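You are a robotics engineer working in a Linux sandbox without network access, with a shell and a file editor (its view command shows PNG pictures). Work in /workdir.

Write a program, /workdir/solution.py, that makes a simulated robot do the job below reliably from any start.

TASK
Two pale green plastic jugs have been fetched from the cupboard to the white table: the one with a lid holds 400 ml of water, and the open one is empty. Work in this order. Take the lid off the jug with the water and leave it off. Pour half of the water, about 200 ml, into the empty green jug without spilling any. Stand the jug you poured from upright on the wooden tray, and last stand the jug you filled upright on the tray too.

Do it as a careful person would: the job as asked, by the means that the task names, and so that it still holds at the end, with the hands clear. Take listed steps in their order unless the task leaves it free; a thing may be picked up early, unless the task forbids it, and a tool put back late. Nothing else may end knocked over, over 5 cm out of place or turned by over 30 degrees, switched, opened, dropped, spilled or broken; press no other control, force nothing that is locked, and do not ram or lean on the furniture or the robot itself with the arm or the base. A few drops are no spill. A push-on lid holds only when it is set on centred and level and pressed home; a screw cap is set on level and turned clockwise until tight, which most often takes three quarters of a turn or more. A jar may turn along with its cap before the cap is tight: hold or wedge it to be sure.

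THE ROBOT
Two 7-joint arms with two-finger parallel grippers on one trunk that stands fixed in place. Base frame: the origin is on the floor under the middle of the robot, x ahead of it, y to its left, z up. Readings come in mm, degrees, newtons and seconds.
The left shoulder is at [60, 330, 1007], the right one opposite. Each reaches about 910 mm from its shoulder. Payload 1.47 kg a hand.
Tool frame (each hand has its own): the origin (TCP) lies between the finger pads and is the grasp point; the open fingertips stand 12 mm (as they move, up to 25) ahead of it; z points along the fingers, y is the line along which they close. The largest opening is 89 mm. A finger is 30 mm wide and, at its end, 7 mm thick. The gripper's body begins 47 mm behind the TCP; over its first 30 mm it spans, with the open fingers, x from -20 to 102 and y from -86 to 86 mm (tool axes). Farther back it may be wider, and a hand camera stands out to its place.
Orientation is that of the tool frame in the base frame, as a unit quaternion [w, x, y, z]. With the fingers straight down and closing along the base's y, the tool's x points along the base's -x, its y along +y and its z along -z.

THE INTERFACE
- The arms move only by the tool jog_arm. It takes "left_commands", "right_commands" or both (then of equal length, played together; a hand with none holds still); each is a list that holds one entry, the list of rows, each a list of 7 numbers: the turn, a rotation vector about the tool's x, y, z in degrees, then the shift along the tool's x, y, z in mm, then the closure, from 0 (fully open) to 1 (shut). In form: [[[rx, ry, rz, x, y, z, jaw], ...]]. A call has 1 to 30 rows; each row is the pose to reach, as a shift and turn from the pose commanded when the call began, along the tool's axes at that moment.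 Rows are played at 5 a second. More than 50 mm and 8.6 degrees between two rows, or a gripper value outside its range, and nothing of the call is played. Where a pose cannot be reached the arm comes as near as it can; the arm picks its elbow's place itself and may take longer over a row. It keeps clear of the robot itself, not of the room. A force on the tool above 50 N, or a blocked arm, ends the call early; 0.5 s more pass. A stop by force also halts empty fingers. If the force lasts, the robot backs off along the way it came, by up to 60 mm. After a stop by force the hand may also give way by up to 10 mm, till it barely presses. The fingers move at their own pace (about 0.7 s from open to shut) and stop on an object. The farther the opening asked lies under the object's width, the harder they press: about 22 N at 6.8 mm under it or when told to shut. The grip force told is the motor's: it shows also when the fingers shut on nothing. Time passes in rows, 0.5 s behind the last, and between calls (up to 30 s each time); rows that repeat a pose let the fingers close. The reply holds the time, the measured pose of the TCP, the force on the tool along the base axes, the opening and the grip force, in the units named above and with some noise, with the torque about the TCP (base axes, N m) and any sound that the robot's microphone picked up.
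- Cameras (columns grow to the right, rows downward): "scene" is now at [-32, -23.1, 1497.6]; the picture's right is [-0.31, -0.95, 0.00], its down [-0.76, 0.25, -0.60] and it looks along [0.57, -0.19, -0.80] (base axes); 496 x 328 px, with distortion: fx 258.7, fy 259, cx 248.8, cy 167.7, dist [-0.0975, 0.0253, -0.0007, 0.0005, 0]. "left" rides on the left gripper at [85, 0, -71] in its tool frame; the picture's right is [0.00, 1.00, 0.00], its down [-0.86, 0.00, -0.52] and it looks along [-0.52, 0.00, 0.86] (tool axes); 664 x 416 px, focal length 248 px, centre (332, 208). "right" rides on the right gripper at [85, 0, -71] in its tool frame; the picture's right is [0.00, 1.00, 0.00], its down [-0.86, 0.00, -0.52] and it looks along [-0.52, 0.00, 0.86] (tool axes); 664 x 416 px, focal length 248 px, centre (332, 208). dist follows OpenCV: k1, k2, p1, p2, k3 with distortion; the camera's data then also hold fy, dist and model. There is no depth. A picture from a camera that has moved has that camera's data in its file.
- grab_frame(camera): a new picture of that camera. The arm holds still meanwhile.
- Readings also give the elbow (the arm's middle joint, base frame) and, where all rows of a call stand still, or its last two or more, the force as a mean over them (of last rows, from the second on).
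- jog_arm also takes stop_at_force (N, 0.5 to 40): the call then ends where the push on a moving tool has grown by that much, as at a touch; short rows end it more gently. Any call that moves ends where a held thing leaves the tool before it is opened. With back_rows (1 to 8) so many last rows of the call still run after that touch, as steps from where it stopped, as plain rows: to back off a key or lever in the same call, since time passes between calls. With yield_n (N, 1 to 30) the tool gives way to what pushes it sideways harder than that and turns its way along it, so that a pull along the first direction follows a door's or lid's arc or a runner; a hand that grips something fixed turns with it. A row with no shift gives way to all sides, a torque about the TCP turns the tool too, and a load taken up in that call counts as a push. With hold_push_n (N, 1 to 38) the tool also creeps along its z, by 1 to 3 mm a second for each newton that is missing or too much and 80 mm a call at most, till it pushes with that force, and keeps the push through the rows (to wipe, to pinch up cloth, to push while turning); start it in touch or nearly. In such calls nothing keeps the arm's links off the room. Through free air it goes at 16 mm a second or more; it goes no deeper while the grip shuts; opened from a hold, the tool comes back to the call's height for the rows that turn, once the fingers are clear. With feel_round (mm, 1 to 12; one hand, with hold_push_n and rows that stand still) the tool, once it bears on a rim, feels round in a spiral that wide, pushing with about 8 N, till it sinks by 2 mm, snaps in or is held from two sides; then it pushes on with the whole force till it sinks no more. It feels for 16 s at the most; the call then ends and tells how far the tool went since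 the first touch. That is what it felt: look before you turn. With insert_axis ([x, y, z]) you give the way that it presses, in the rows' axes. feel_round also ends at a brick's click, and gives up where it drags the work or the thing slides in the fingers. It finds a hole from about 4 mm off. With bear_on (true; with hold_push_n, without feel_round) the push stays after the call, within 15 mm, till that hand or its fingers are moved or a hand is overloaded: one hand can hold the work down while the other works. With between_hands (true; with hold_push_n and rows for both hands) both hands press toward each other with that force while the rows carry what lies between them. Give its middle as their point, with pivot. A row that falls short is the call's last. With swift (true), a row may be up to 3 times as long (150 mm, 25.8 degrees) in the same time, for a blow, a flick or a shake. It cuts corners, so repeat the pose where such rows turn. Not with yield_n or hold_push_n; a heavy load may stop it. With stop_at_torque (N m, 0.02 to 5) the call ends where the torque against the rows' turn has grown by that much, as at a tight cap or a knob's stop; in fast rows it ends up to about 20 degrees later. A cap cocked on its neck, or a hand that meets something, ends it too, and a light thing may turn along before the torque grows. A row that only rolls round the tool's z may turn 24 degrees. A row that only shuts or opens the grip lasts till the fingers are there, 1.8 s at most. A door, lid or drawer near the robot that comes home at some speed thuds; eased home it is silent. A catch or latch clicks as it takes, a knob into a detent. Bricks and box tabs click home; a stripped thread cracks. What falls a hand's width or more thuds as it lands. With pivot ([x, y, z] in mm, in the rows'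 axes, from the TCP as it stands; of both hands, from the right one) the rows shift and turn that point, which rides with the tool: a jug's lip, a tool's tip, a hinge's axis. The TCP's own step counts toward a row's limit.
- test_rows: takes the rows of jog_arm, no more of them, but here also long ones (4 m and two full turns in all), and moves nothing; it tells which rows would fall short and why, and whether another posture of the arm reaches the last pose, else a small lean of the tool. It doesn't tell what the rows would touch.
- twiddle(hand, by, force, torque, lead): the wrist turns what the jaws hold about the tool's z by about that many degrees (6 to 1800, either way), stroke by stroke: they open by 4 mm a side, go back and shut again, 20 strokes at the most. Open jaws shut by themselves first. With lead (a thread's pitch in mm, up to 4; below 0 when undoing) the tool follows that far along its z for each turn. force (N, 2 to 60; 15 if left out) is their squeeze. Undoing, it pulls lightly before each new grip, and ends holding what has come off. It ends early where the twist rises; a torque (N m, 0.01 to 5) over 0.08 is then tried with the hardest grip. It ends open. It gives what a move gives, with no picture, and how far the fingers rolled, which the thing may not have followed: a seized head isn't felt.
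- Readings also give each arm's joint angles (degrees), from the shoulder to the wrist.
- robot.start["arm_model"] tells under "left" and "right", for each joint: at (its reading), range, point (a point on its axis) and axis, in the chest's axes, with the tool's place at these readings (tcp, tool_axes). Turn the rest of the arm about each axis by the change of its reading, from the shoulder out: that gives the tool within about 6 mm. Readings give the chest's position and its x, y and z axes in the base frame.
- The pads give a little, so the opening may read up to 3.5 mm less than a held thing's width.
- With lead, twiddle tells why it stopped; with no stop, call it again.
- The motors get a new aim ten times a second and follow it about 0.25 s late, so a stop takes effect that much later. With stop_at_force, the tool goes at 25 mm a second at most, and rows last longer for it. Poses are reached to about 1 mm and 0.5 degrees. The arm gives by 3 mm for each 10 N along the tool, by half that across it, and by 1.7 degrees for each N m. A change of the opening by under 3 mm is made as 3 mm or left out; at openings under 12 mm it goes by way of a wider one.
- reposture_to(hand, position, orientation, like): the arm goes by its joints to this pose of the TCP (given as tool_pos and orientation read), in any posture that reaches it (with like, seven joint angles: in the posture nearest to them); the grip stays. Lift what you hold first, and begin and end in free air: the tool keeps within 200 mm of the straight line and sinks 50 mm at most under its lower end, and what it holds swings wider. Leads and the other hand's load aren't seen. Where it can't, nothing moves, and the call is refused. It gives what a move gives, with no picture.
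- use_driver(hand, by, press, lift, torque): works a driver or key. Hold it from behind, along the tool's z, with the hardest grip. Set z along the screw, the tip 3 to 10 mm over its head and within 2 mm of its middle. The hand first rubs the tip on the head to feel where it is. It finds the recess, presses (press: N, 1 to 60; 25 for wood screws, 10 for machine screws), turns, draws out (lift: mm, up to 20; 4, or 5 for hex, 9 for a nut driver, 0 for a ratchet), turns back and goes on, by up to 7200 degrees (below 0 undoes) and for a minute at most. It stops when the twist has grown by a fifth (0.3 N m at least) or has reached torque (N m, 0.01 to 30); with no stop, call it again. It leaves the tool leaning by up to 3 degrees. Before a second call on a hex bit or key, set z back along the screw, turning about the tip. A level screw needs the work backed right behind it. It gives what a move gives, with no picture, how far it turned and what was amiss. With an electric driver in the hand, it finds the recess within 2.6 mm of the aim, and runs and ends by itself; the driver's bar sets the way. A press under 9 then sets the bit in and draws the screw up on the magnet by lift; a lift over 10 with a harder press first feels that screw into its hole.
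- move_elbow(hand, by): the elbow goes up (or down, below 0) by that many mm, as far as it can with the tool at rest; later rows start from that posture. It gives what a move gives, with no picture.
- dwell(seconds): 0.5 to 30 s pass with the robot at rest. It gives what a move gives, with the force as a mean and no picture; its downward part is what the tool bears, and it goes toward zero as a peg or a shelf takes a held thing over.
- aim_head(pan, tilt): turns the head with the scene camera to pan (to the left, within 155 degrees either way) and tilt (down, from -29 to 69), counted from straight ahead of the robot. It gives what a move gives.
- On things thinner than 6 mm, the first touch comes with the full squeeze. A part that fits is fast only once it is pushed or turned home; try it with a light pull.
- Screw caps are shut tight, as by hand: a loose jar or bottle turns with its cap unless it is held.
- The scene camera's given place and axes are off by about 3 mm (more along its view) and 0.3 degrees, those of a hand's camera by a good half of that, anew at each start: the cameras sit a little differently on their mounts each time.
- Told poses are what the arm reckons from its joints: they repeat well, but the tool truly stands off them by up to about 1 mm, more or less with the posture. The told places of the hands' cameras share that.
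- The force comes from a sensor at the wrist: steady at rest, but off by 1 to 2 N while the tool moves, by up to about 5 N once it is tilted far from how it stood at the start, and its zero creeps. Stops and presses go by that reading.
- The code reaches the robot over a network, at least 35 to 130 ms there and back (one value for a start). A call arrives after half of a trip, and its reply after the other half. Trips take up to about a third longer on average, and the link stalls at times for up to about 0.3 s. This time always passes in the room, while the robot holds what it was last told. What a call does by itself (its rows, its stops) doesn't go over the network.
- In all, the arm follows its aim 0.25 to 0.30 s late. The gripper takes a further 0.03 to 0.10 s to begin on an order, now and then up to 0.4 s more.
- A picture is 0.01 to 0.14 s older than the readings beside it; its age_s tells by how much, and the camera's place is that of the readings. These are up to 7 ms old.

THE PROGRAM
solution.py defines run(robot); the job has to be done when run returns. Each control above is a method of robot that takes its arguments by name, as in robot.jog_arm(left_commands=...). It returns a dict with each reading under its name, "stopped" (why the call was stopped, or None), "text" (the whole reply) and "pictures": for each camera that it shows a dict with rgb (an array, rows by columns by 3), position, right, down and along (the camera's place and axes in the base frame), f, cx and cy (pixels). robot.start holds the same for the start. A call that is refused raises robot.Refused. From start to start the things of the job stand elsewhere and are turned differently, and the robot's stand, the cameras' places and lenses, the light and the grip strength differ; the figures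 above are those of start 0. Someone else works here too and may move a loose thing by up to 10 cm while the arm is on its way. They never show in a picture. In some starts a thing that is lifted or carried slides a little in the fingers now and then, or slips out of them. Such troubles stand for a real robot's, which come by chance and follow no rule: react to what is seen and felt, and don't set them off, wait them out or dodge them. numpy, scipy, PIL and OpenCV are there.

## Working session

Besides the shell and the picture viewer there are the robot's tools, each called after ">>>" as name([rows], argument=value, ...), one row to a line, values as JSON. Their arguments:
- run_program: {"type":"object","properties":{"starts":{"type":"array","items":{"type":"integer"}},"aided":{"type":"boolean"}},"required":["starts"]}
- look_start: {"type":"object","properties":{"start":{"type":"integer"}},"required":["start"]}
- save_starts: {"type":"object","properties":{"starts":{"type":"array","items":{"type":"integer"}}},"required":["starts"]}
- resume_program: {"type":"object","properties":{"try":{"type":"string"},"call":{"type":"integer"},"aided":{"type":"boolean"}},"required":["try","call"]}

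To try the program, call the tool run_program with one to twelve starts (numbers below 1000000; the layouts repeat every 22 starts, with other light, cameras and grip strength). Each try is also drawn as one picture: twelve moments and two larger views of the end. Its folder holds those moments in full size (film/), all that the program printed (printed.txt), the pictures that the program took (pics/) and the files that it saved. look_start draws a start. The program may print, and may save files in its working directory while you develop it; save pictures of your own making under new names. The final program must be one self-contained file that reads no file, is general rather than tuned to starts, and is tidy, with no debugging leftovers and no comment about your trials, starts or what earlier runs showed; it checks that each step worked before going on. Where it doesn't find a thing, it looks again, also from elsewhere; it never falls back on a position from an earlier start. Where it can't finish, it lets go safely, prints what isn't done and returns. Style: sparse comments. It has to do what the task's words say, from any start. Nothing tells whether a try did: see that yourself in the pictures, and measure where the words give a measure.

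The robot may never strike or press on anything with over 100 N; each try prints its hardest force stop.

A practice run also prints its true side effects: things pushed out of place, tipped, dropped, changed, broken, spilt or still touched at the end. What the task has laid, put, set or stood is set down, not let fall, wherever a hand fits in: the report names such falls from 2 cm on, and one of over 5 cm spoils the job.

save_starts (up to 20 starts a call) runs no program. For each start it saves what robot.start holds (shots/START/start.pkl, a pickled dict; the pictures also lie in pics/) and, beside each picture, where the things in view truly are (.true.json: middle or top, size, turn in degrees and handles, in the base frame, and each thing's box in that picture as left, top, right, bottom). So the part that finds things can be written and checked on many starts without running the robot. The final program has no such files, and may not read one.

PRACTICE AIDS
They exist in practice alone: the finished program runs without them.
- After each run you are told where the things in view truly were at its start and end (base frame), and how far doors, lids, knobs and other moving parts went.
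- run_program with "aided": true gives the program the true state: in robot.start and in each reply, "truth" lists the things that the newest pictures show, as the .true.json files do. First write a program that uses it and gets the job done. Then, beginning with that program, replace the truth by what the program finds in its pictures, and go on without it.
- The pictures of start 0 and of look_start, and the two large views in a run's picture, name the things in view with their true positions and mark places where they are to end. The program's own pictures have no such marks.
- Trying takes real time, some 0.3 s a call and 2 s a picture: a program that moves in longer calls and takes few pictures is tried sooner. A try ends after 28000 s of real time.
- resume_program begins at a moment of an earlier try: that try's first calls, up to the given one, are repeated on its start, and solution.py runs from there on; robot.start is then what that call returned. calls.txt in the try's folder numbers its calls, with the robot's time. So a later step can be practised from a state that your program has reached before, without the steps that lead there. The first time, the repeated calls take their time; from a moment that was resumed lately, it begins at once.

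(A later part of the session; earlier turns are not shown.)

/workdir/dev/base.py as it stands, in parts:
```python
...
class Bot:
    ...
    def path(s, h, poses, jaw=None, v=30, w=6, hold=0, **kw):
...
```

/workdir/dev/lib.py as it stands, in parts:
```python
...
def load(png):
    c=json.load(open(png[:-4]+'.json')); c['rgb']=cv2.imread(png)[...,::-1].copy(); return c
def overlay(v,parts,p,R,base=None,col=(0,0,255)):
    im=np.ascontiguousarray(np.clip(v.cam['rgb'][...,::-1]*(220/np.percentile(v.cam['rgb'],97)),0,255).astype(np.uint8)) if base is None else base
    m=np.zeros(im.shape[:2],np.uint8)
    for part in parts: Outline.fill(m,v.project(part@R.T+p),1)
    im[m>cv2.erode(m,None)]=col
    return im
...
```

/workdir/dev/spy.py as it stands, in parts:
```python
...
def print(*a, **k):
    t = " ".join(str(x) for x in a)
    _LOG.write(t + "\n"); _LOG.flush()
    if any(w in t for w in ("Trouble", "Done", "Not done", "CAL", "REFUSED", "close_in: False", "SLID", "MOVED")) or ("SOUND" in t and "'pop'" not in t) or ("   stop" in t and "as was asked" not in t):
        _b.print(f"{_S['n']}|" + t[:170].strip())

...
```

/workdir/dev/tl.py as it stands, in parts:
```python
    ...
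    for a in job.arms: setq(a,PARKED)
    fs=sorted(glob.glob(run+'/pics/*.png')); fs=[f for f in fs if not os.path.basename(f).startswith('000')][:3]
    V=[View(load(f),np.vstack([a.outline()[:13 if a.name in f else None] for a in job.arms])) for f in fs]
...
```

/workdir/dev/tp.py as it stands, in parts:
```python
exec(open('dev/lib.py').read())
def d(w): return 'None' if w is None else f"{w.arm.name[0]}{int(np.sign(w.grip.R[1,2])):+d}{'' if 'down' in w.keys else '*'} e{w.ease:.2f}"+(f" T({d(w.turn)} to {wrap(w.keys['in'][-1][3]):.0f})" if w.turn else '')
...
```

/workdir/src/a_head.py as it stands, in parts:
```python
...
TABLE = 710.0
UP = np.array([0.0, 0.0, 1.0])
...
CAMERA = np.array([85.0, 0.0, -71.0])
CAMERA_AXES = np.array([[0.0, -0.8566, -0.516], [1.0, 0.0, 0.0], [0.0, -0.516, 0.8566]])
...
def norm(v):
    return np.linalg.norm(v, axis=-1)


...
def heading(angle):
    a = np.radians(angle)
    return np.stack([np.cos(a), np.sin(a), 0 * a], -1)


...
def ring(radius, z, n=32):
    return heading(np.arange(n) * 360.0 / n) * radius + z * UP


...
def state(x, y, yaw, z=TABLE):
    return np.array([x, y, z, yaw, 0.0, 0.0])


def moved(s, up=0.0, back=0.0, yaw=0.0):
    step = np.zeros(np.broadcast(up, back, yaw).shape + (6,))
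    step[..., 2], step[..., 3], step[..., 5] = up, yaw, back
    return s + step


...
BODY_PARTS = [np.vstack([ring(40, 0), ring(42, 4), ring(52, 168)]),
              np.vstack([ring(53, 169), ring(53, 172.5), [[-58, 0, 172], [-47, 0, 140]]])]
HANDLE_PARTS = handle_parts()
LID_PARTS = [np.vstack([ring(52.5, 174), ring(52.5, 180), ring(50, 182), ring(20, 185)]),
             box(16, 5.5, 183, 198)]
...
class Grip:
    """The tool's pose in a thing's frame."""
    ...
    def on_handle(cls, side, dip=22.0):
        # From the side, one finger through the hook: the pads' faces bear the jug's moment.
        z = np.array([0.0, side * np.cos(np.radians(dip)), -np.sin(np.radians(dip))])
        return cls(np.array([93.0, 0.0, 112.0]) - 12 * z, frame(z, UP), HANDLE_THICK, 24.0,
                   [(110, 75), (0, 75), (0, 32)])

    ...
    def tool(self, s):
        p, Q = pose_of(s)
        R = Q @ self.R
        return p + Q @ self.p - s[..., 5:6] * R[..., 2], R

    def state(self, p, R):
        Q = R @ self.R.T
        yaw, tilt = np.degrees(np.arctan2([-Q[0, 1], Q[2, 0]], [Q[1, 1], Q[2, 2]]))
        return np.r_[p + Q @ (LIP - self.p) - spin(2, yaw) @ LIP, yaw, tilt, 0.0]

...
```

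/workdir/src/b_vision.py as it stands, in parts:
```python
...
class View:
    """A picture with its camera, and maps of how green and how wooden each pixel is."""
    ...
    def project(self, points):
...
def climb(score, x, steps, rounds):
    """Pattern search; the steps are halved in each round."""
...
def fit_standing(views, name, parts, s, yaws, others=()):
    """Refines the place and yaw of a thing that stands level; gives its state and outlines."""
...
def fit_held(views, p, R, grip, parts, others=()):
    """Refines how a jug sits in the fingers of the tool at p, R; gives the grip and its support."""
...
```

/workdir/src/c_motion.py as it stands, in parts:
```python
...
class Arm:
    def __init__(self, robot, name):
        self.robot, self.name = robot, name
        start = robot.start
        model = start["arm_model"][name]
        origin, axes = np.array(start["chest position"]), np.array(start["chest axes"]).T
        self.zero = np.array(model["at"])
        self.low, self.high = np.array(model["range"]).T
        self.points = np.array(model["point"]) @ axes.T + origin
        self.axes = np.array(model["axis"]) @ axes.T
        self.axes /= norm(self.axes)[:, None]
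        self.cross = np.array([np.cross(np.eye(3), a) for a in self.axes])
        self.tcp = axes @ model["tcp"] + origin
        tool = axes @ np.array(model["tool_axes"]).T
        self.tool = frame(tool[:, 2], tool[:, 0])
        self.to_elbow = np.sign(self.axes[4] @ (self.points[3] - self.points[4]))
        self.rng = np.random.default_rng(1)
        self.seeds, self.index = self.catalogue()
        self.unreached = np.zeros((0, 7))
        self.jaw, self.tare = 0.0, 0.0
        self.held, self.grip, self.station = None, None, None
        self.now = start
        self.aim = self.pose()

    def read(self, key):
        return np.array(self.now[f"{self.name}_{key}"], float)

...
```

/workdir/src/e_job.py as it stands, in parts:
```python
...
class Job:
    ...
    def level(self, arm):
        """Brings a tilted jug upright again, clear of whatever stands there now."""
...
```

View /workdir/dev/o.png

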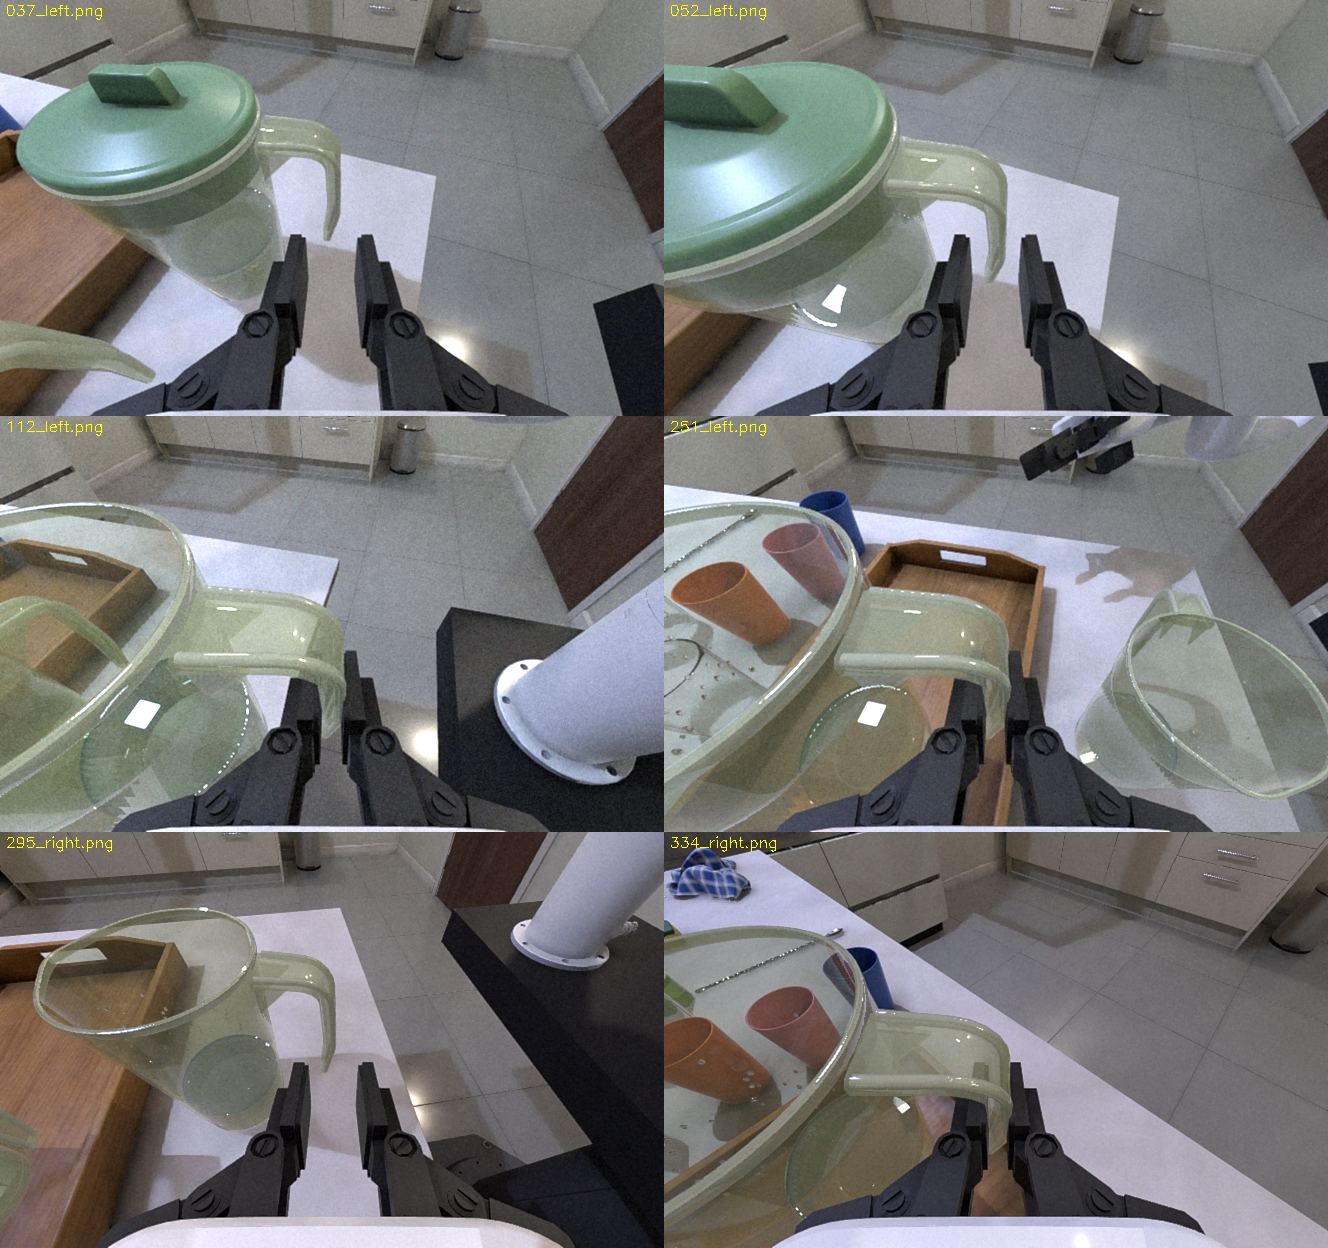

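```bash
cd /workdir; cat > dev/level.py <<'E'
exec(open('dev/lib.py').read())
import re
def vol(h): z=np.arange(4.5,h,0.1); return (np.pi*(40.5+9*z/168)**2).sum()*0.1/1000
def profile(v,p,R=np.eye(3),hs=np.arange(15,100,0.5)):
    rgb=cv2.GaussianBlur(v.cam['rgb'].astype(np.float32),(0,0),0.7); L=np.log(rgb+8)
    out=[]
    for h in hs:
        r=40.5+9*h/168
        def samp(rr):
            uv=v.project(ring(rr,h,120)@R.T+p).astype(np.float32)[None]
            return cv2.remap(L,uv,None,cv2.INTER_LINEAR)[0], cv2.remap(v.clear,uv,None,cv2.INTER_LINEAR)[0]>0.9
        (a,ok),(b,ok2)=samp(r-1.5),samp(r+1.5)
        d=np.clip(b-a,-0.12,0.12)[ok&ok2]
        out.append((d[:,0]-d[:,2]*0.7).mean() if len(d)>20 else 0)
    return hs,np.array(out)
def shots(run):
    res=[]; seen=set()
    locs=[(m[1],np.array(m[2].split(),float)) for m in re.finditer(r'locate: (\w+) jug True 1v \[([^\]]*)\]',open(run+'/log.txt').read())]
    for f in sorted(glob.glob(run+'/pics/*_[lr]*.png')):
        c=json.load(open(f[:-4]+'.json')); eye=np.array(c['position']); al=np.array(c['along'])
        if not (TABLE+200<eye[2]<TABLE+275): continue
        for name,s in locs:
            for side in (1,-1):
                for back in (75,32):
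                    p,R=Grip.on_handle(side).tool(moved(state(*s),back=back))
                    if norm(p+R@CAMERA-eye)<12 and f not in seen: seen.add(f); res.append((f,name,state(*s),back))
    return res
if __name__=='__main__':
  ims=[]
  for run in sys.argv[1:]:
    out=[]
    for f,name,s,back in shots(run):
        v=View(load(f)); parts=HANDLE_PARTS+BODY_PARTS
        best=max([fit_standing([v],'plastic',parts+l,s,[s[3]]) for l in ([[],LID_PARTS] if name=='full' else [[]])],key=lambda x:x[1])
        p=best[3][0]; hs,sc=profile(v,p); h=hs[sc.argmax()]
        out.append(f"{name[0]}{back}:{vol(h):.0f}({sc.max()*1000:.0f})")
        if back==75:
            im=overlay(v,[],p,np.eye(3)); 
            for u in v.project(ring(40.5+9*h/168,h,24)+p): cv2.circle(im,tuple(np.rint(u).astype(int).tolist()),1,(0,0,255),-1)
            u=np.clip(v.project(p+50*UP),[110,110],[554,306]).astype(int); im=cv2.resize(im[u[1]-110:u[1]+110,u[0]-110:u[0]+110],(320,320)); cv2.putText(im,run[-7:]+' '+out[-1],(3,15),0,0.5,(0,255,255)); ims.append(im)
    cal=re.search(r'CAL.*',open(run+'/log.txt').read())
    print(run[5:],*out,cal[0][20:] if cal else '')
  ims=ims[:16]; ims+=[ims[0]*0]*(-len(ims)%4)
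  cv2.imwrite('dev/o.png',np.vstack([np.hstack(ims[k:k+4]) for k in range(0,len(ims),4)]))
E
python3 dev/level.py runs/027_start* runs/026_* runs/023_* runs/022_* runs/019_*
```

```text
027_start28 f75:396(31) f32:396(30) e75:214(42) e32:217(44)  222; poured 204; water 401; lag 2.2
027_start31 f75:390(29) f32:353(17) e75:208(47) e32:211(43)  209; poured 195; water 393; lag 2.4
027_start32 f75:400(31) f32:409(27) e75:234(48) e32:240(48)  269; poured 201; water 374; lag 2.9
027_start33 f75:390(31) f32:347(14) f75:387(40) f32:384(42) e75:240(51) e32:243(51)  229; poured 193; water 402; lag 4.0
027_start34 f75:387(30) f32:396(29) e75:205(40) e32:205(40)  184; poured 197; water 404; lag 2.1
027_start36 f75:375(25) f32:412(23) e75:191(42) e32:182(26)  199; poured 202; water 400; lag 1.1
027_start37 f75:387(30) f32:396(28) e75:180(39) e32:180(39)  168; poured 181; water 373; lag 0.1
027_start38 f75:387(32) f32:403(33) e75:194(47) e32:205(51)  202; poured 194; water 409; lag 3.0
027_start39 f75:390(31) f32:409(20) e75:205(45) e32:202(50)  195; poured 204; water 394; lag 1.8
027_start40 f75:393(35) f32:400(19) 
027_start41 f75:393(33) f32:400(30) e75:194(46) e32:197(44) e32:197(48)  194; poured 219; water 424; lag 2.0
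027_start42 f75:390(26) f32:418(18) e75:205(44) e32:205(55)  210; poured 201; water 406; lag 2.1
026_start4 f75:393(29) f32:421(24) e75:177(33) e32:185(35)  201; poured 211; water 390; lag 0.1
023_start13 f75:403(28) f32:406(15) f75:378(45) f32:381(40) e75:202(45) e32:205(47)  190; poured 209; water 406; lag 2.7
022_start13 f75:406(28) f32:415(18) f75:381(44) f32:384(42) e75:188(43) e32:191(47)  183; poured 199; water 408; lag 1.8
019_start3 e75:406(6) e32:154(6) e32:293(6) 6.3
019_start5 e75:393(6) e32:231(5) 4.5
019_start8 e75:249(7) e32:290(4) 0.2
```

View /workdir/dev/o.png

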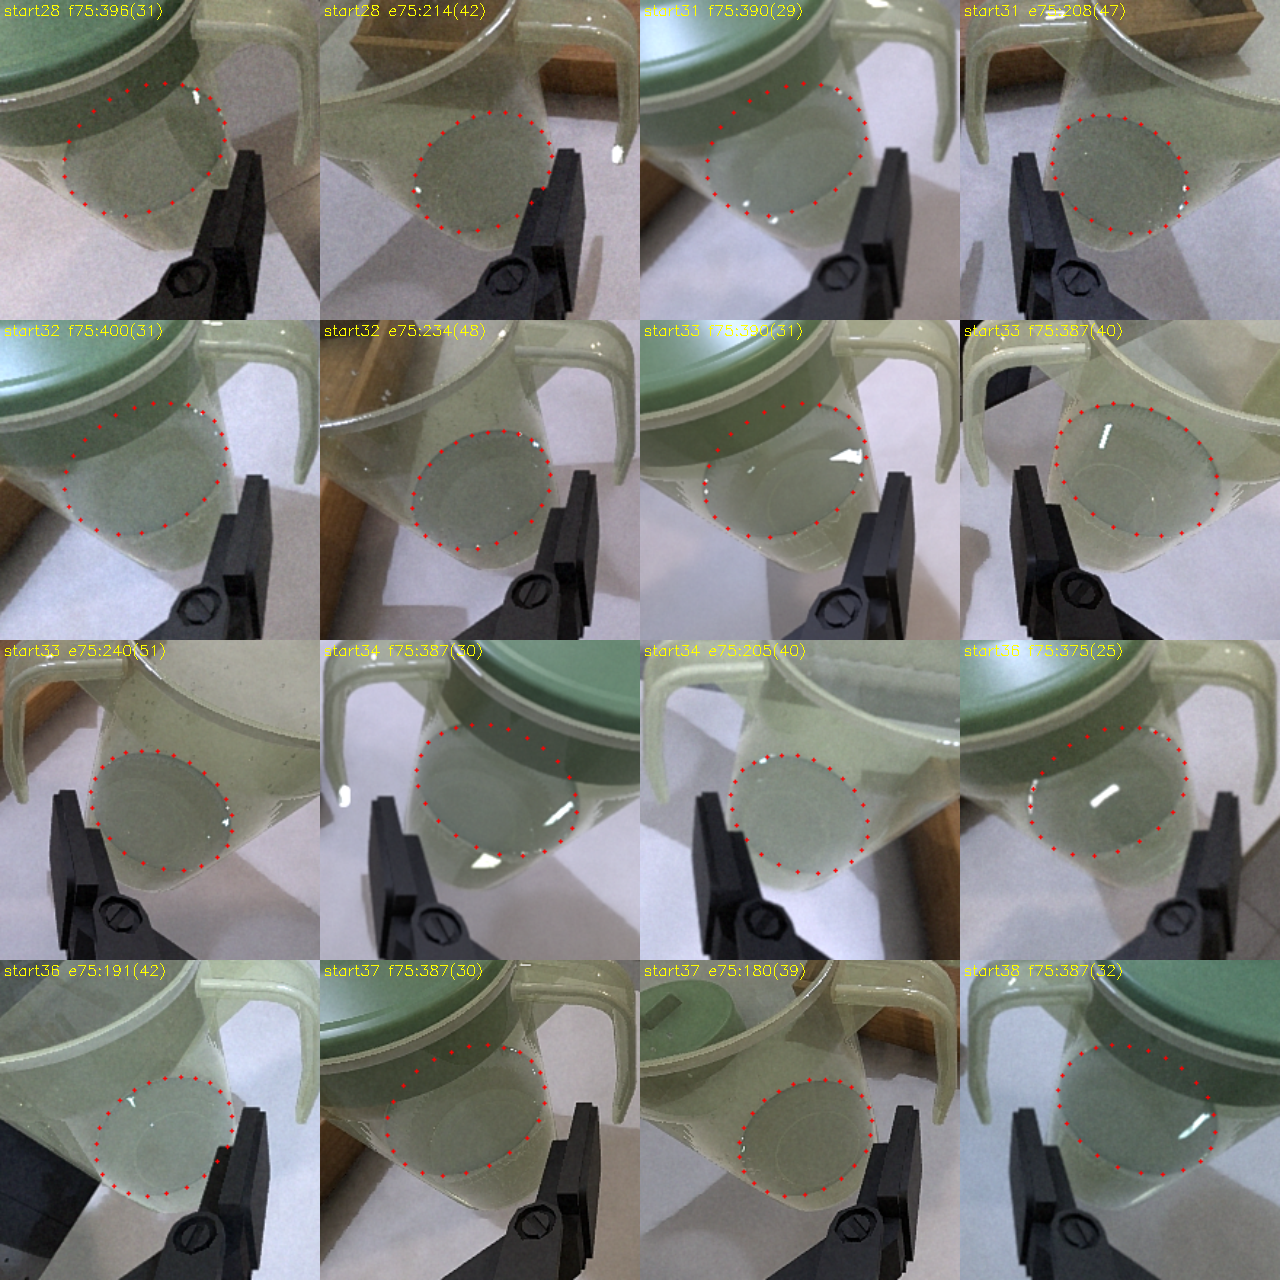

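```bash
cd /workdir; python3 - <<'E'
import re,glob
vis={'027_start28':215,'027_start31':209,'027_start32':237,'027_start33':241,'027_start34':205,'027_start36':189,'027_start37':180,'027_start38':199,'027_start39':204,'027_start41':196,'027_start42':205,'026_start4':181,'023_start13':203,'022_start13':189}
rows=[]
for r,v in vis.items():
    L=open(f'runs/{r}/log.txt').read()
    t=[float(x) for x in re.findall(r'tip: ([\d.]+)',L)]
    g=re.findall(r'check_grip:.*?fit (\[[^\]]*\]) (\[[^\]]*\]).*?(5\d)\. .*tilt (\d+)',L)
    rows.append((max(t),v,r,[x for x in t if x>55][1::2],[x[3] for x in g]))
for x in sorted(rows): print(*x)
E
```

```text
70.9 180 027_start37 [70.9] ['54']
71.6 181 026_start4 [70.2, 71.6] ['54', '54']
71.6 189 027_start36 [69.9, 71.6] ['54']
71.7 189 022_start13 [69.5, 71.7] ['54', '54']
72.1 196 027_start41 [68.9, 72.1] ['53', '54']
72.2 205 027_start34 [69.7, 72.2] ['54', '54']
72.3 205 027_start42 [69.6, 72.3] ['54', '54']
72.7 199 027_start38 [69.5, 72.0, 72.7] ['53', '54', '54']
72.7 204 027_start39 [70.1, 72.7] ['54', '54', '2']
72.8 215 027_start28 [69.8, 72.8] ['54', '54']
72.9 209 027_start31 [70.1, 72.9] ['53', '53']
73.3 203 023_start13 [69.6, 73.3] ['53', '53']
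74.0 241 027_start33 [69.8, 72.7, 74.0] ['53', '53', '53']
74.6 237 027_start32 [70.8, 72.6, 73.9, 74.6] ['54', '54', '54', '54', '1']
```

```bash
cd /workdir; cat > dev/level2.py <<'E'
exec(open('dev/level.py').read().split("if __name__")[0])
def held(run):
    for f in sorted(glob.glob(run+'/pics/*_[lr]*.png')):
        c=json.load(open(f[:-4]+'.json')); A=np.column_stack([c[k] for k in ('right','down','along')]); R=A@CAMERA_AXES.T; p=np.array(c['position'])-R@CAMERA
        if abs(R[2,0]-np.cos(np.radians(22)))>0.02 or abs(R[2,1])>0.05 or not TABLE+175<p[2]<TABLE+222: continue
        v=View(load(f)); parts=HANDLE_PARTS+BODY_PARTS
        g,sup=max((fit_held([v],p,R,Grip.on_handle(s),parts) for s in (1,-1)),key=lambda x:x[1])
        if sup>0.5: Q=R@g.R.T; yield f,v,p-Q@g.p,Q,sup
def disc(v,p,Q):
    rgb=cv2.GaussianBlur(v.cam['rgb'].astype(np.float32),(0,0),0.7); L=np.log(rgb+8); L=L[...,0]-0.7*L[...,2]
    def sc(x):
        h=x[2]; r=40.5+9*h/168; c=p+Q[:,2]*h+[x[0],x[1],0]
        uv=v.project(np.stack([ring(r-1.2,0,120),ring(r+1.2,0,120)])+c).astype(np.float32)
        a=cv2.remap(L,uv,None,cv2.INTER_LINEAR); ok=(cv2.remap(v.clear,uv,None,cv2.INTER_LINEAR)>0.9).all(0)
        return np.clip(a[1]-a[0],-0.08,0.08)[ok].sum()/max(ok.sum(),40)
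    hs=np.arange(15,100,0.5); s=[sc([0,0,h]) for h in hs]; h=hs[np.argmax(s)]
    x,b=climb(sc,[0,0,h],[1,1,1],3)
    return h,max(s),x,b
if __name__=='__main__':
  ims=[]
  for run in sys.argv[1:]:
    out=[]
    for f,v,p,Q,sup in held(run):
        h,s,x,b=disc(v,p,Q); out.append(f"{vol(h):.0f}/{vol(x[2]):.0f}({s*1000:.0f},{b*1000:.0f})")
        im=overlay(v,[],p,np.eye(3))
        for u in v.project(ring(40.5+9*h/168,0,24)+p+Q[:,2]*h): cv2.circle(im,tuple(np.rint(u).astype(int).tolist()),1,(0,0,255),-1)
        u=np.clip(v.project(p+50*UP),[110,110],[554,306]).astype(int); im=cv2.resize(im[u[1]-110:u[1]+110,u[0]-110:u[0]+110],(250,250)); cv2.putText(im,run[-2:]+' '+out[-1],(3,15),0,0.5,(0,255,255)); ims.append(im)
    print(run[5:],*out,flush=True)
  ims=ims[:20]; ims+=[ims[0]*0]*(-len(ims)%5)
  cv2.imwrite('dev/o.png',np.vstack([np.hstack(ims[k:k+5]) for k in range(0,len(ims),5)]))
E
python3 dev/level2.py runs/027_start* runs/026_* runs/023_* runs/022_*
```

```text
027_start28 102/102(7,7) 194/194(11,11) 378/377(11,13)
027_start31 335/347(11,13) 317/317(14,18) 182/182(42,45)
027_start32 437/437(7,7) 151/151(28,50) 240/240(27,44)
027_start33 278/274(7,8) 258/258(21,21) 237/239(11,12)
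027_start34 220/223(18,24) 188/188(38,43) 223/217(34,44)
027_start36 359/369(29,35) 560/560(5,6) 202/202(33,64)
027_start37 347/347(18,18) 223/219(43,52) 163/157(46,47)
027_start38 353/353(9,10) 409/409(11,11) 208/210(37,47)
027_start39 356/359(9,9) 185/185(52,59) 191/207(34,49)
027_start40
027_start41 390/387(9,9) 252/252(8,9) 174/193(29,46)
027_start42 560/556(6,8) 403/405(9,11) 197/204(50,60)
026_start4 421/403(10,48) 556/558(11,11) 177/185(43,60)
023_start13 234/234(5,5) 202/205(25,27) 205/197(21,38)
022_start13 384/390(19,39) 205/200(47,49) 326/323(19,20)
```

View /workdir/dev/o.png

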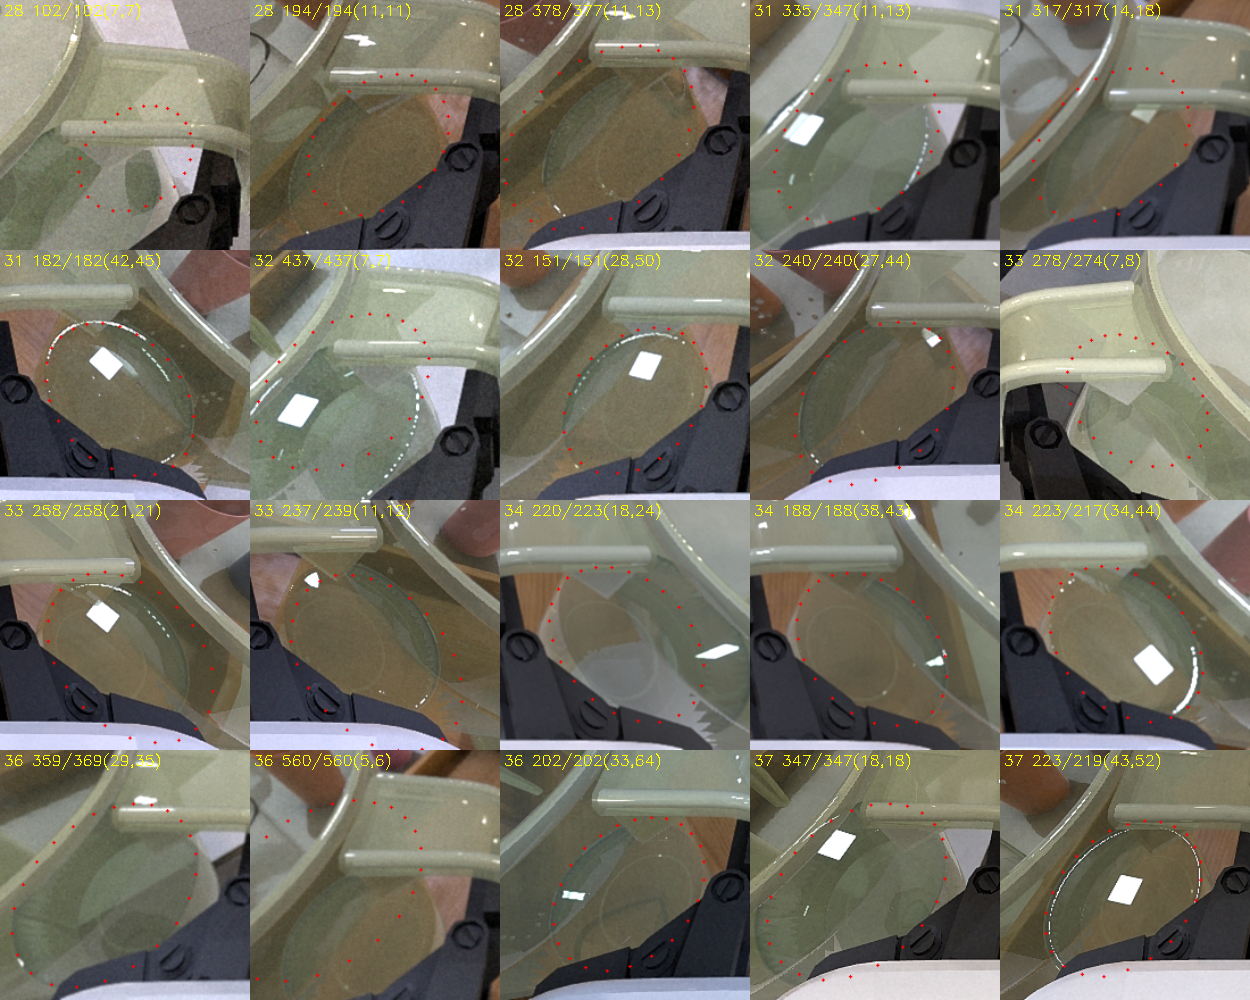

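```bash
cd /workdir; cat > dev/level3.py <<'E'
exec(open('dev/level2.py').read().split("if __name__")[0])
ims=[]
for run in sys.argv[1:]:
    L=open(run+'/log.txt').read(); out=[]
    s=state(*np.array(re.findall(r'locate: empty jug True 3v \[([^\]]*)\][^\n]*\n[^\n]*check_grip',L)[0].split(),float))
    tl=[float(x) for x in re.findall(r'tip: ([\d.]+)',L)]; tl=[0]+[x for x in tl if x>55][1::2]
    fs=sorted(glob.glob(run+'/pics/*.png')); k=0
    for i in range(len(fs)-2):
        if not ('left' in fs[i] and 'right' in fs[i+1] and 'scene' in fs[i+2]): continue
        V=[View(load(f)) for f in fs[i:i+2]]; tilt=[abs((v.axes@CAMERA_AXES.T)[2,1]) for v in V]
        w=[j for j in (0,1) if abs(tilt[j]-np.sin(np.radians(54)))<0.02 and norm(V[j].eye-s[:3])<330]
        if not w: continue
        v=V[1-w[0]]; p=fit_standing([v],'plastic',HANDLE_PARTS+BODY_PARTS,s,[s[3]])[3][0]
        h,sc,x,b=disc(v,p,np.eye(3)); exp=max(200+18*(tl[k]-72.3),0) if k<len(tl) else -1; k+=1
        out.append(f"exp {exp:.0f}: {vol(h):.0f}/{vol(x[2]):.0f}({sc*1000:.0f},{b*1000:.0f})")
        if k==1: continue
        im=overlay(v,[],p,np.eye(3)); u=np.clip(v.project(p+70*UP),[70,70],[594,346]).astype(int); im=cv2.resize(im[u[1]-70:u[1]+70,u[0]-70:u[0]+70],(280,280))
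        for q in v.project(ring(40.5+9*h/168,h,16)+p): cv2.circle(im,tuple(np.rint((q-u+70.25)*2).astype(int).tolist()),1,(0,0,255),-1)
        cv2.putText(im,run[-2:]+' '+out[-1],(3,15),0,0.45,(0,255,255)); ims.append(im)
    print(run[5:],*out,sep=' | ',flush=True)
ims=ims[:16]; ims+=[ims[0]*0]*(-len(ims)%4)
cv2.imwrite('dev/o.png',np.vstack([np.hstack(ims[k:k+4]) for k in range(0,len(ims),4)]))
E
python3 dev/level3.py runs/027_start{28,31,32,33,34,36,38,39,41,42} runs/026_* runs/023_* runs/022_*
```

```text
Traceback (most recent call last):
  File "/workdir/dev/level3.py", line 1, in <module>
    exec(open('dev/level2.py').read().split("if __name__")[0])
    ~~~~^^^^^^^^^^^^^^^^^^^^^^^^^^^^^^^^^^^^^^^^^^^^^^^^^^^^^^
  File "<string>", line 1
    exec(open('dev/level.py').read().split("
                                           ^
SyntaxError: unterminated string literal (detected at line 1)
```

View /workdir/dev/o.png

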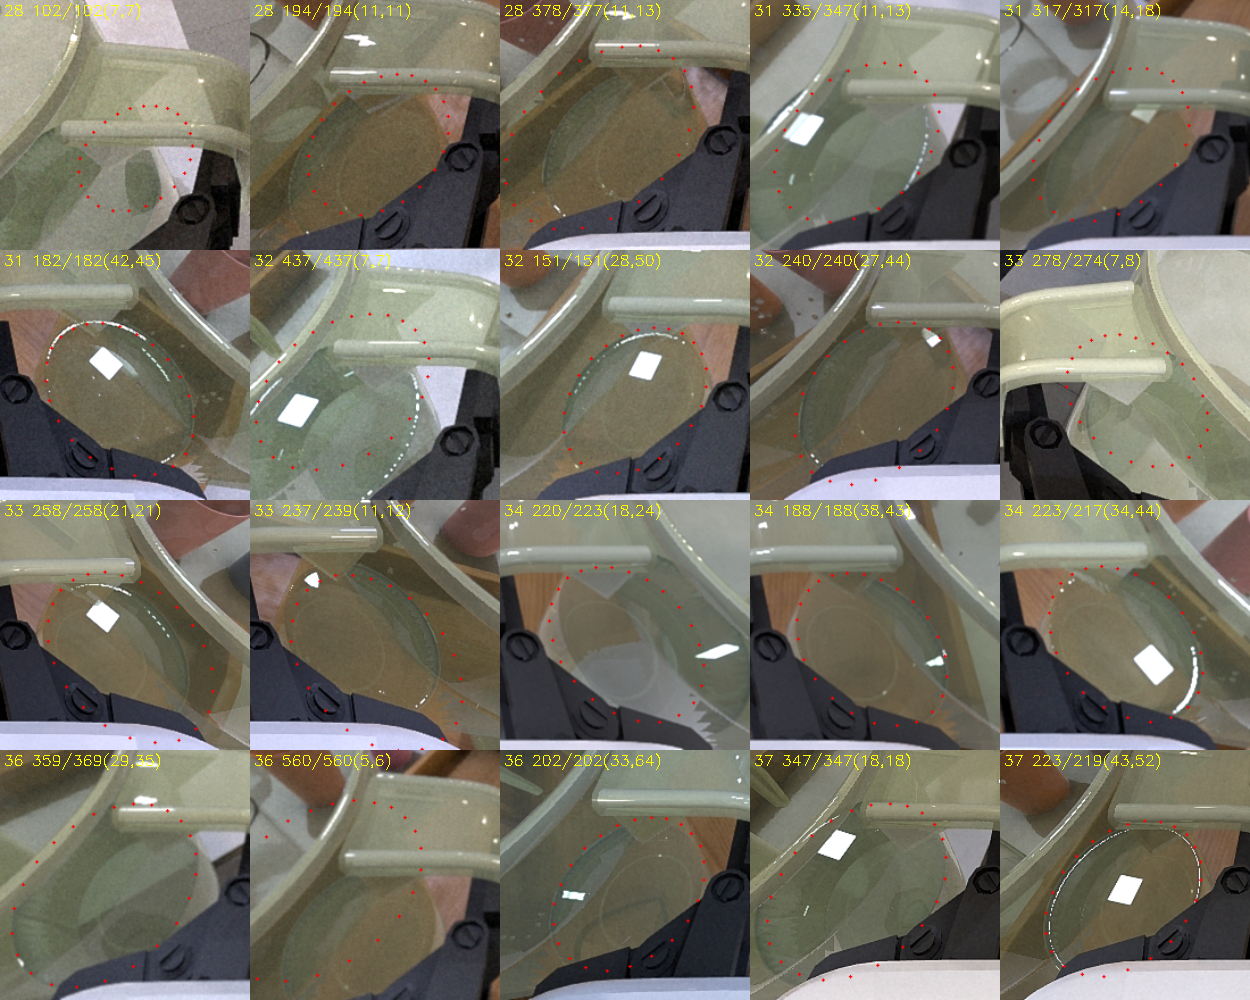

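```bash
cd /workdir; sed -i '1s/.*/exec(open("dev\/level2.py").read().rsplit("\\nif __name__",1)[0])/' dev/level3.py; python3 dev/level3.py runs/027_start{28,31,32,33,34,36,38,39,41,42} runs/026_* runs/023_* runs/022_*
```

```text
027_start28
027_start31
027_start32
027_start33
027_start34
027_start36
027_start38
027_start39
027_start41
027_start42
026_start4
023_start13
022_start13Traceback (most recent call last):
  File "/workdir/dev/level3.py", line 21, in <module>
    ims=ims[:16]; ims+=[ims[0]*0]*(-len(ims)%4)
                        ~~~^^^
IndexError: list index out of range
```

```bash
cd /workdir; sed -i 's/s\[:3\])<330/s[:3])<480/' dev/level3.py; python3 dev/level3.py runs/027_start{28,31,32,33,34,36,38,39,41,42} runs/026_* runs/023_* runs/022_*
```

```text
027_start28 | exp 0: 466/464(0,1) | exp 155: 115/132(27,30)
027_start31 | exp 0: 160/162(1,1) | exp 160: 137/137(20,20)
027_start32 | exp 0: 459/458(1,3) | exp 173: 163/163(24,24) | exp 205: 194/196(20,21) | exp 229: 220/220(21,21)
027_start33 | exp 0: 284/251(1,3) | exp 155: 124/126(21,22) | exp 207: 180/180(24,25)
027_start34 | exp 0: 366/346(-2,-1) | exp 153: 132/129(10,10)
027_start36 | exp 0: 550/649(1,11) | exp 157: 126/126(18,19)
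027_start38 | exp 0: 91/84(3,3) | exp 150: 124/131(29,31) | exp 195: 171/182(28,31)
027_start39 | exp 0: 231/208(5,6) | exp 160: 140/143(17,17)
027_start41 | exp 0: 341/296(0,2) | exp 139: 121/118(13,13)
027_start42 | exp 0: 137/139(8,10) | exp 151: 121/137(27,30)
026_start4 | exp 0: 135/122(5,6) | exp 162: 140/143(28,28)
023_start13 | exp 0: 160/142(1,2) | exp 151: 113/113(20,20)
022_start13 | exp 0: 560/568(-0,3) | exp 150: 129/131(16,16)
```

View /workdir/dev/o.png

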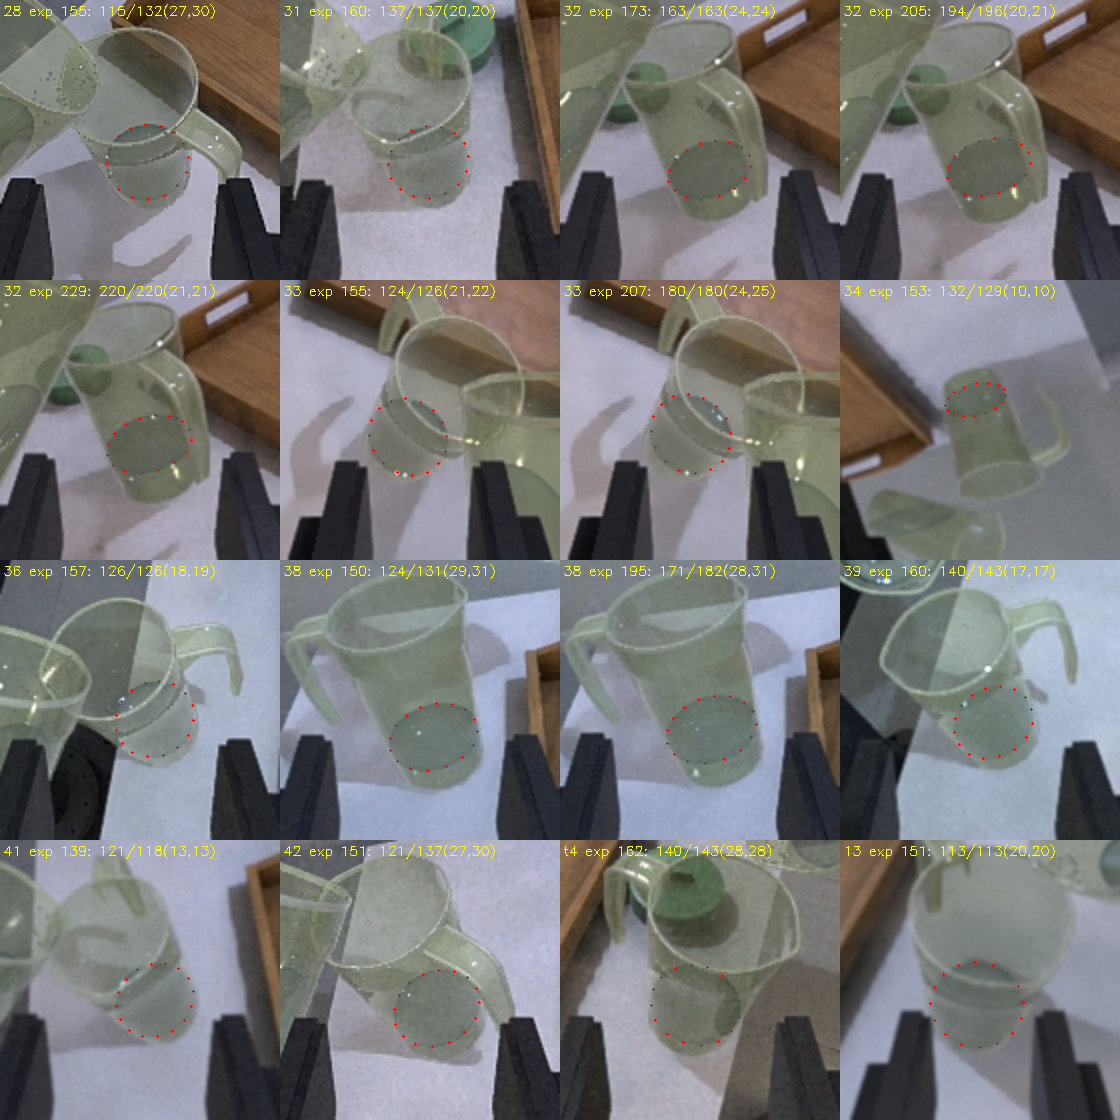

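```bash
cd /workdir; cat > dev/level4.py <<'E'
exec(open("dev/level2.py").read().rsplit("\nif __name__",1)[0])
import pickle
def data():
  D=[]
  for run in [f'runs/027_start{i}' for i in (28,31,32,33,34,36,37,38,39,41,42)]+['runs/026_start4','runs/023_start13','runs/022_start13']:
    L=open(run+'/log.txt').read()
    m=re.findall(r'locate: empty jug True 3v \[([^\]]*)\] err \[([^\]]*)\][^\n]*\n[^\n]*check_grip',L)[0]
    s=state(*np.array(m[0].split(),float)); true=s[:3]-np.array(m[1].split(),float)*[1,1,0]
    tl=[float(x) for x in re.findall(r'tip: ([\d.]+)',L)]; tl=[0]+[x for x in tl if x>55][1::2]
    fs=sorted(glob.glob(run+'/pics/*.png')); k=0
    for i in range(len(fs)-2):
        if not ('left' in fs[i] and 'right' in fs[i+1] and 'scene' in fs[i+2]): continue
        V=[View(load(f)) for f in fs[i:i+2]]; tilt=[abs((v.axes@CAMERA_AXES.T)[2,1]) for v in V]
        w=[j for j in (0,1) if abs(tilt[j]-np.sin(np.radians(54)))<0.02 and norm(V[j].eye-s[:3])<480]
        if not w: continue
        v=V[1-w[0]]; p=fit_standing([v],'plastic',HANDLE_PARTS+BODY_PARTS,s,[s[3]])[3][0]
        D.append((run,'w' if k else 'none',fs[i+1-w[0]],p,true,200+19.3*(tl[k]-72.3) if k else 0)); k+=1
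    for f,name,s,back in shots(run):
        if back!=75: continue
        v=View(load(f)); best=max([fit_standing([v],'plastic',HANDLE_PARTS+BODY_PARTS+l,s,[s[3]]) for l in ([[],LID_PARTS] if name=='full' else [[]])],key=lambda x:x[1])
        ms=[(np.array(a.split(),float),np.array(b.split(),float)) for a,b in re.findall(name+r' jug True 1v \[([^\]]*)\] err \[([^\]]*)\]',L)]
        a,b=min(ms,key=lambda m:norm(m[0]-s[[0,1,3]]))
        D.append((run,name,f,best[3][0],np.r_[a[:2]-b[:2],TABLE],400 if name=='full' else 200+19.3*(tl[-1]-72.3)))
  pickle.dump(D,open('dev/level.pkl','wb'))
if not os.path.exists('dev/level.pkl'): data()
D=pickle.load(open('dev/level.pkl','rb')); VV=[View(load(d[2])) for d in D]
def level(v,p,px,clip,k):
    L=np.log(cv2.GaussianBlur(v.cam['rgb'].astype(np.float32),(0,0),0.7)+8); L=L[...,0]-k*L[...,2]
    hs=np.arange(14,100,0.5); off=px*norm(p+40*UP-v.eye)/v.cam['f']
    e=[v.project(heading(np.arange(0,360,3))*(40.5+9*hs/168+o)[:,None,None]+hs[:,None,None]*UP+p).astype(np.float32) for o in (-off,off)]
    a,b=(cv2.remap(L,u,None,cv2.INTER_LINEAR) for u in e); ok=np.minimum(*(cv2.remap(v.clear,u,None,cv2.INTER_LINEAR) for u in e))>0.9
    s=(np.clip(b-a,-clip,clip)*ok).sum(1)/np.maximum(ok.sum(1),60)/clip
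    return vol(hs[s.argmax()]),s.max()
for kind in ('w','empty','full'):
    E=np.array([np.r_[(d[3]-d[4])[:2]@((d[4]-v.eye)[:2]/norm((d[4]-v.eye)[:2])),d[3][2]-TABLE] for d,v in zip(D,VV) if d[1]==kind]); print(kind,'pose err away,z',E.mean(0),E.std(0))
for px,clip,k in [(1,.08,.7),(1.5,.08,.7),(1.5,.05,.7),(2,.08,.7),(1.5,.05,1),(1.5,.08,.4)]:
  for which in (3,4):
    out=[]
    for kind in ('w','empty','full','none'):
        R=np.array([np.r_[level(v,d[which],px,clip,k),d[5]] for d,v in zip(D,VV) if d[1]==kind]); e=R[:,0]-R[:,2]
        out.append(f"{kind} {e.mean():.0f}±{e.std():.0f} min {R[:,1].min():.2f}" if kind!='none' else f"none max {R[:,1].max():.2f}")
    print(px,clip,k,'fit ' if which==3 else 'true',*out,sep=' | ')
E
python3 dev/level4.py
```

```text
w pose err away,z [2.3 0. ] [1.9 0.2]
empty pose err away,z [-0.1  1.2] [0.9 1.4]
full pose err away,z [ 0.7 -0. ] [1.8 1.7]
1 | 0.08 | 0.7 | fit  | w -20±9 min 0.26 | empty -6±7 min 0.35 | full -4±5 min 0.33 | none max 0.14
1 | 0.08 | 0.7 | true | w -1±18 min 0.19 | empty 2±12 min 0.07 | full 6±35 min 0.13 | none max 0.14
1.5 | 0.08 | 0.7 | fit  | w -20±9 min 0.32 | empty -4±7 min 0.47 | full -5±5 min 0.40 | none max 0.17
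1.5 | 0.08 | 0.7 | true | w 0±19 min 0.25 | empty 2±13 min 0.11 | full 7±33 min 0.19 | none max 0.18
1.5 | 0.05 | 0.7 | fit  | w -22±11 min 0.43 | empty -5±7 min 0.69 | full -5±6 min 0.56 | none max 0.27
1.5 | 0.05 | 0.7 | true | w 1±20 min 0.32 | empty 2±14 min 0.16 | full 8±32 min 0.25 | none max 0.28
2 | 0.08 | 0.7 | fit  | w -18±9 min 0.31 | empty -4±7 min 0.55 | full -8±6 min 0.45 | none max 0.19
2 | 0.08 | 0.7 | true | w 3±22 min 0.27 | empty 3±14 min 0.14 | full 7±34 min 0.22 | none max 0.20
1.5 | 0.05 | 1 | fit  | w 21±101 min -0.08 | empty -1±8 min 0.25 | full -7±5 min 0.18 | none max 0.09
1.5 | 0.05 | 1 | true | w 38±101 min -0.10 | empty 23±69 min -0.02 | full -6±19 min 0.04 | none max 0.07
1.5 | 0.08 | 0.4 | fit  | w -24±12 min 0.40 | empty -6±7 min 0.61 | full -6±8 min 0.56 | none max 0.42
1.5 | 0.08 | 0.4 | true | w 1±19 min 0.33 | empty 1±15 min 0.27 | full 9±32 min 0.26 | none max 0.42
```

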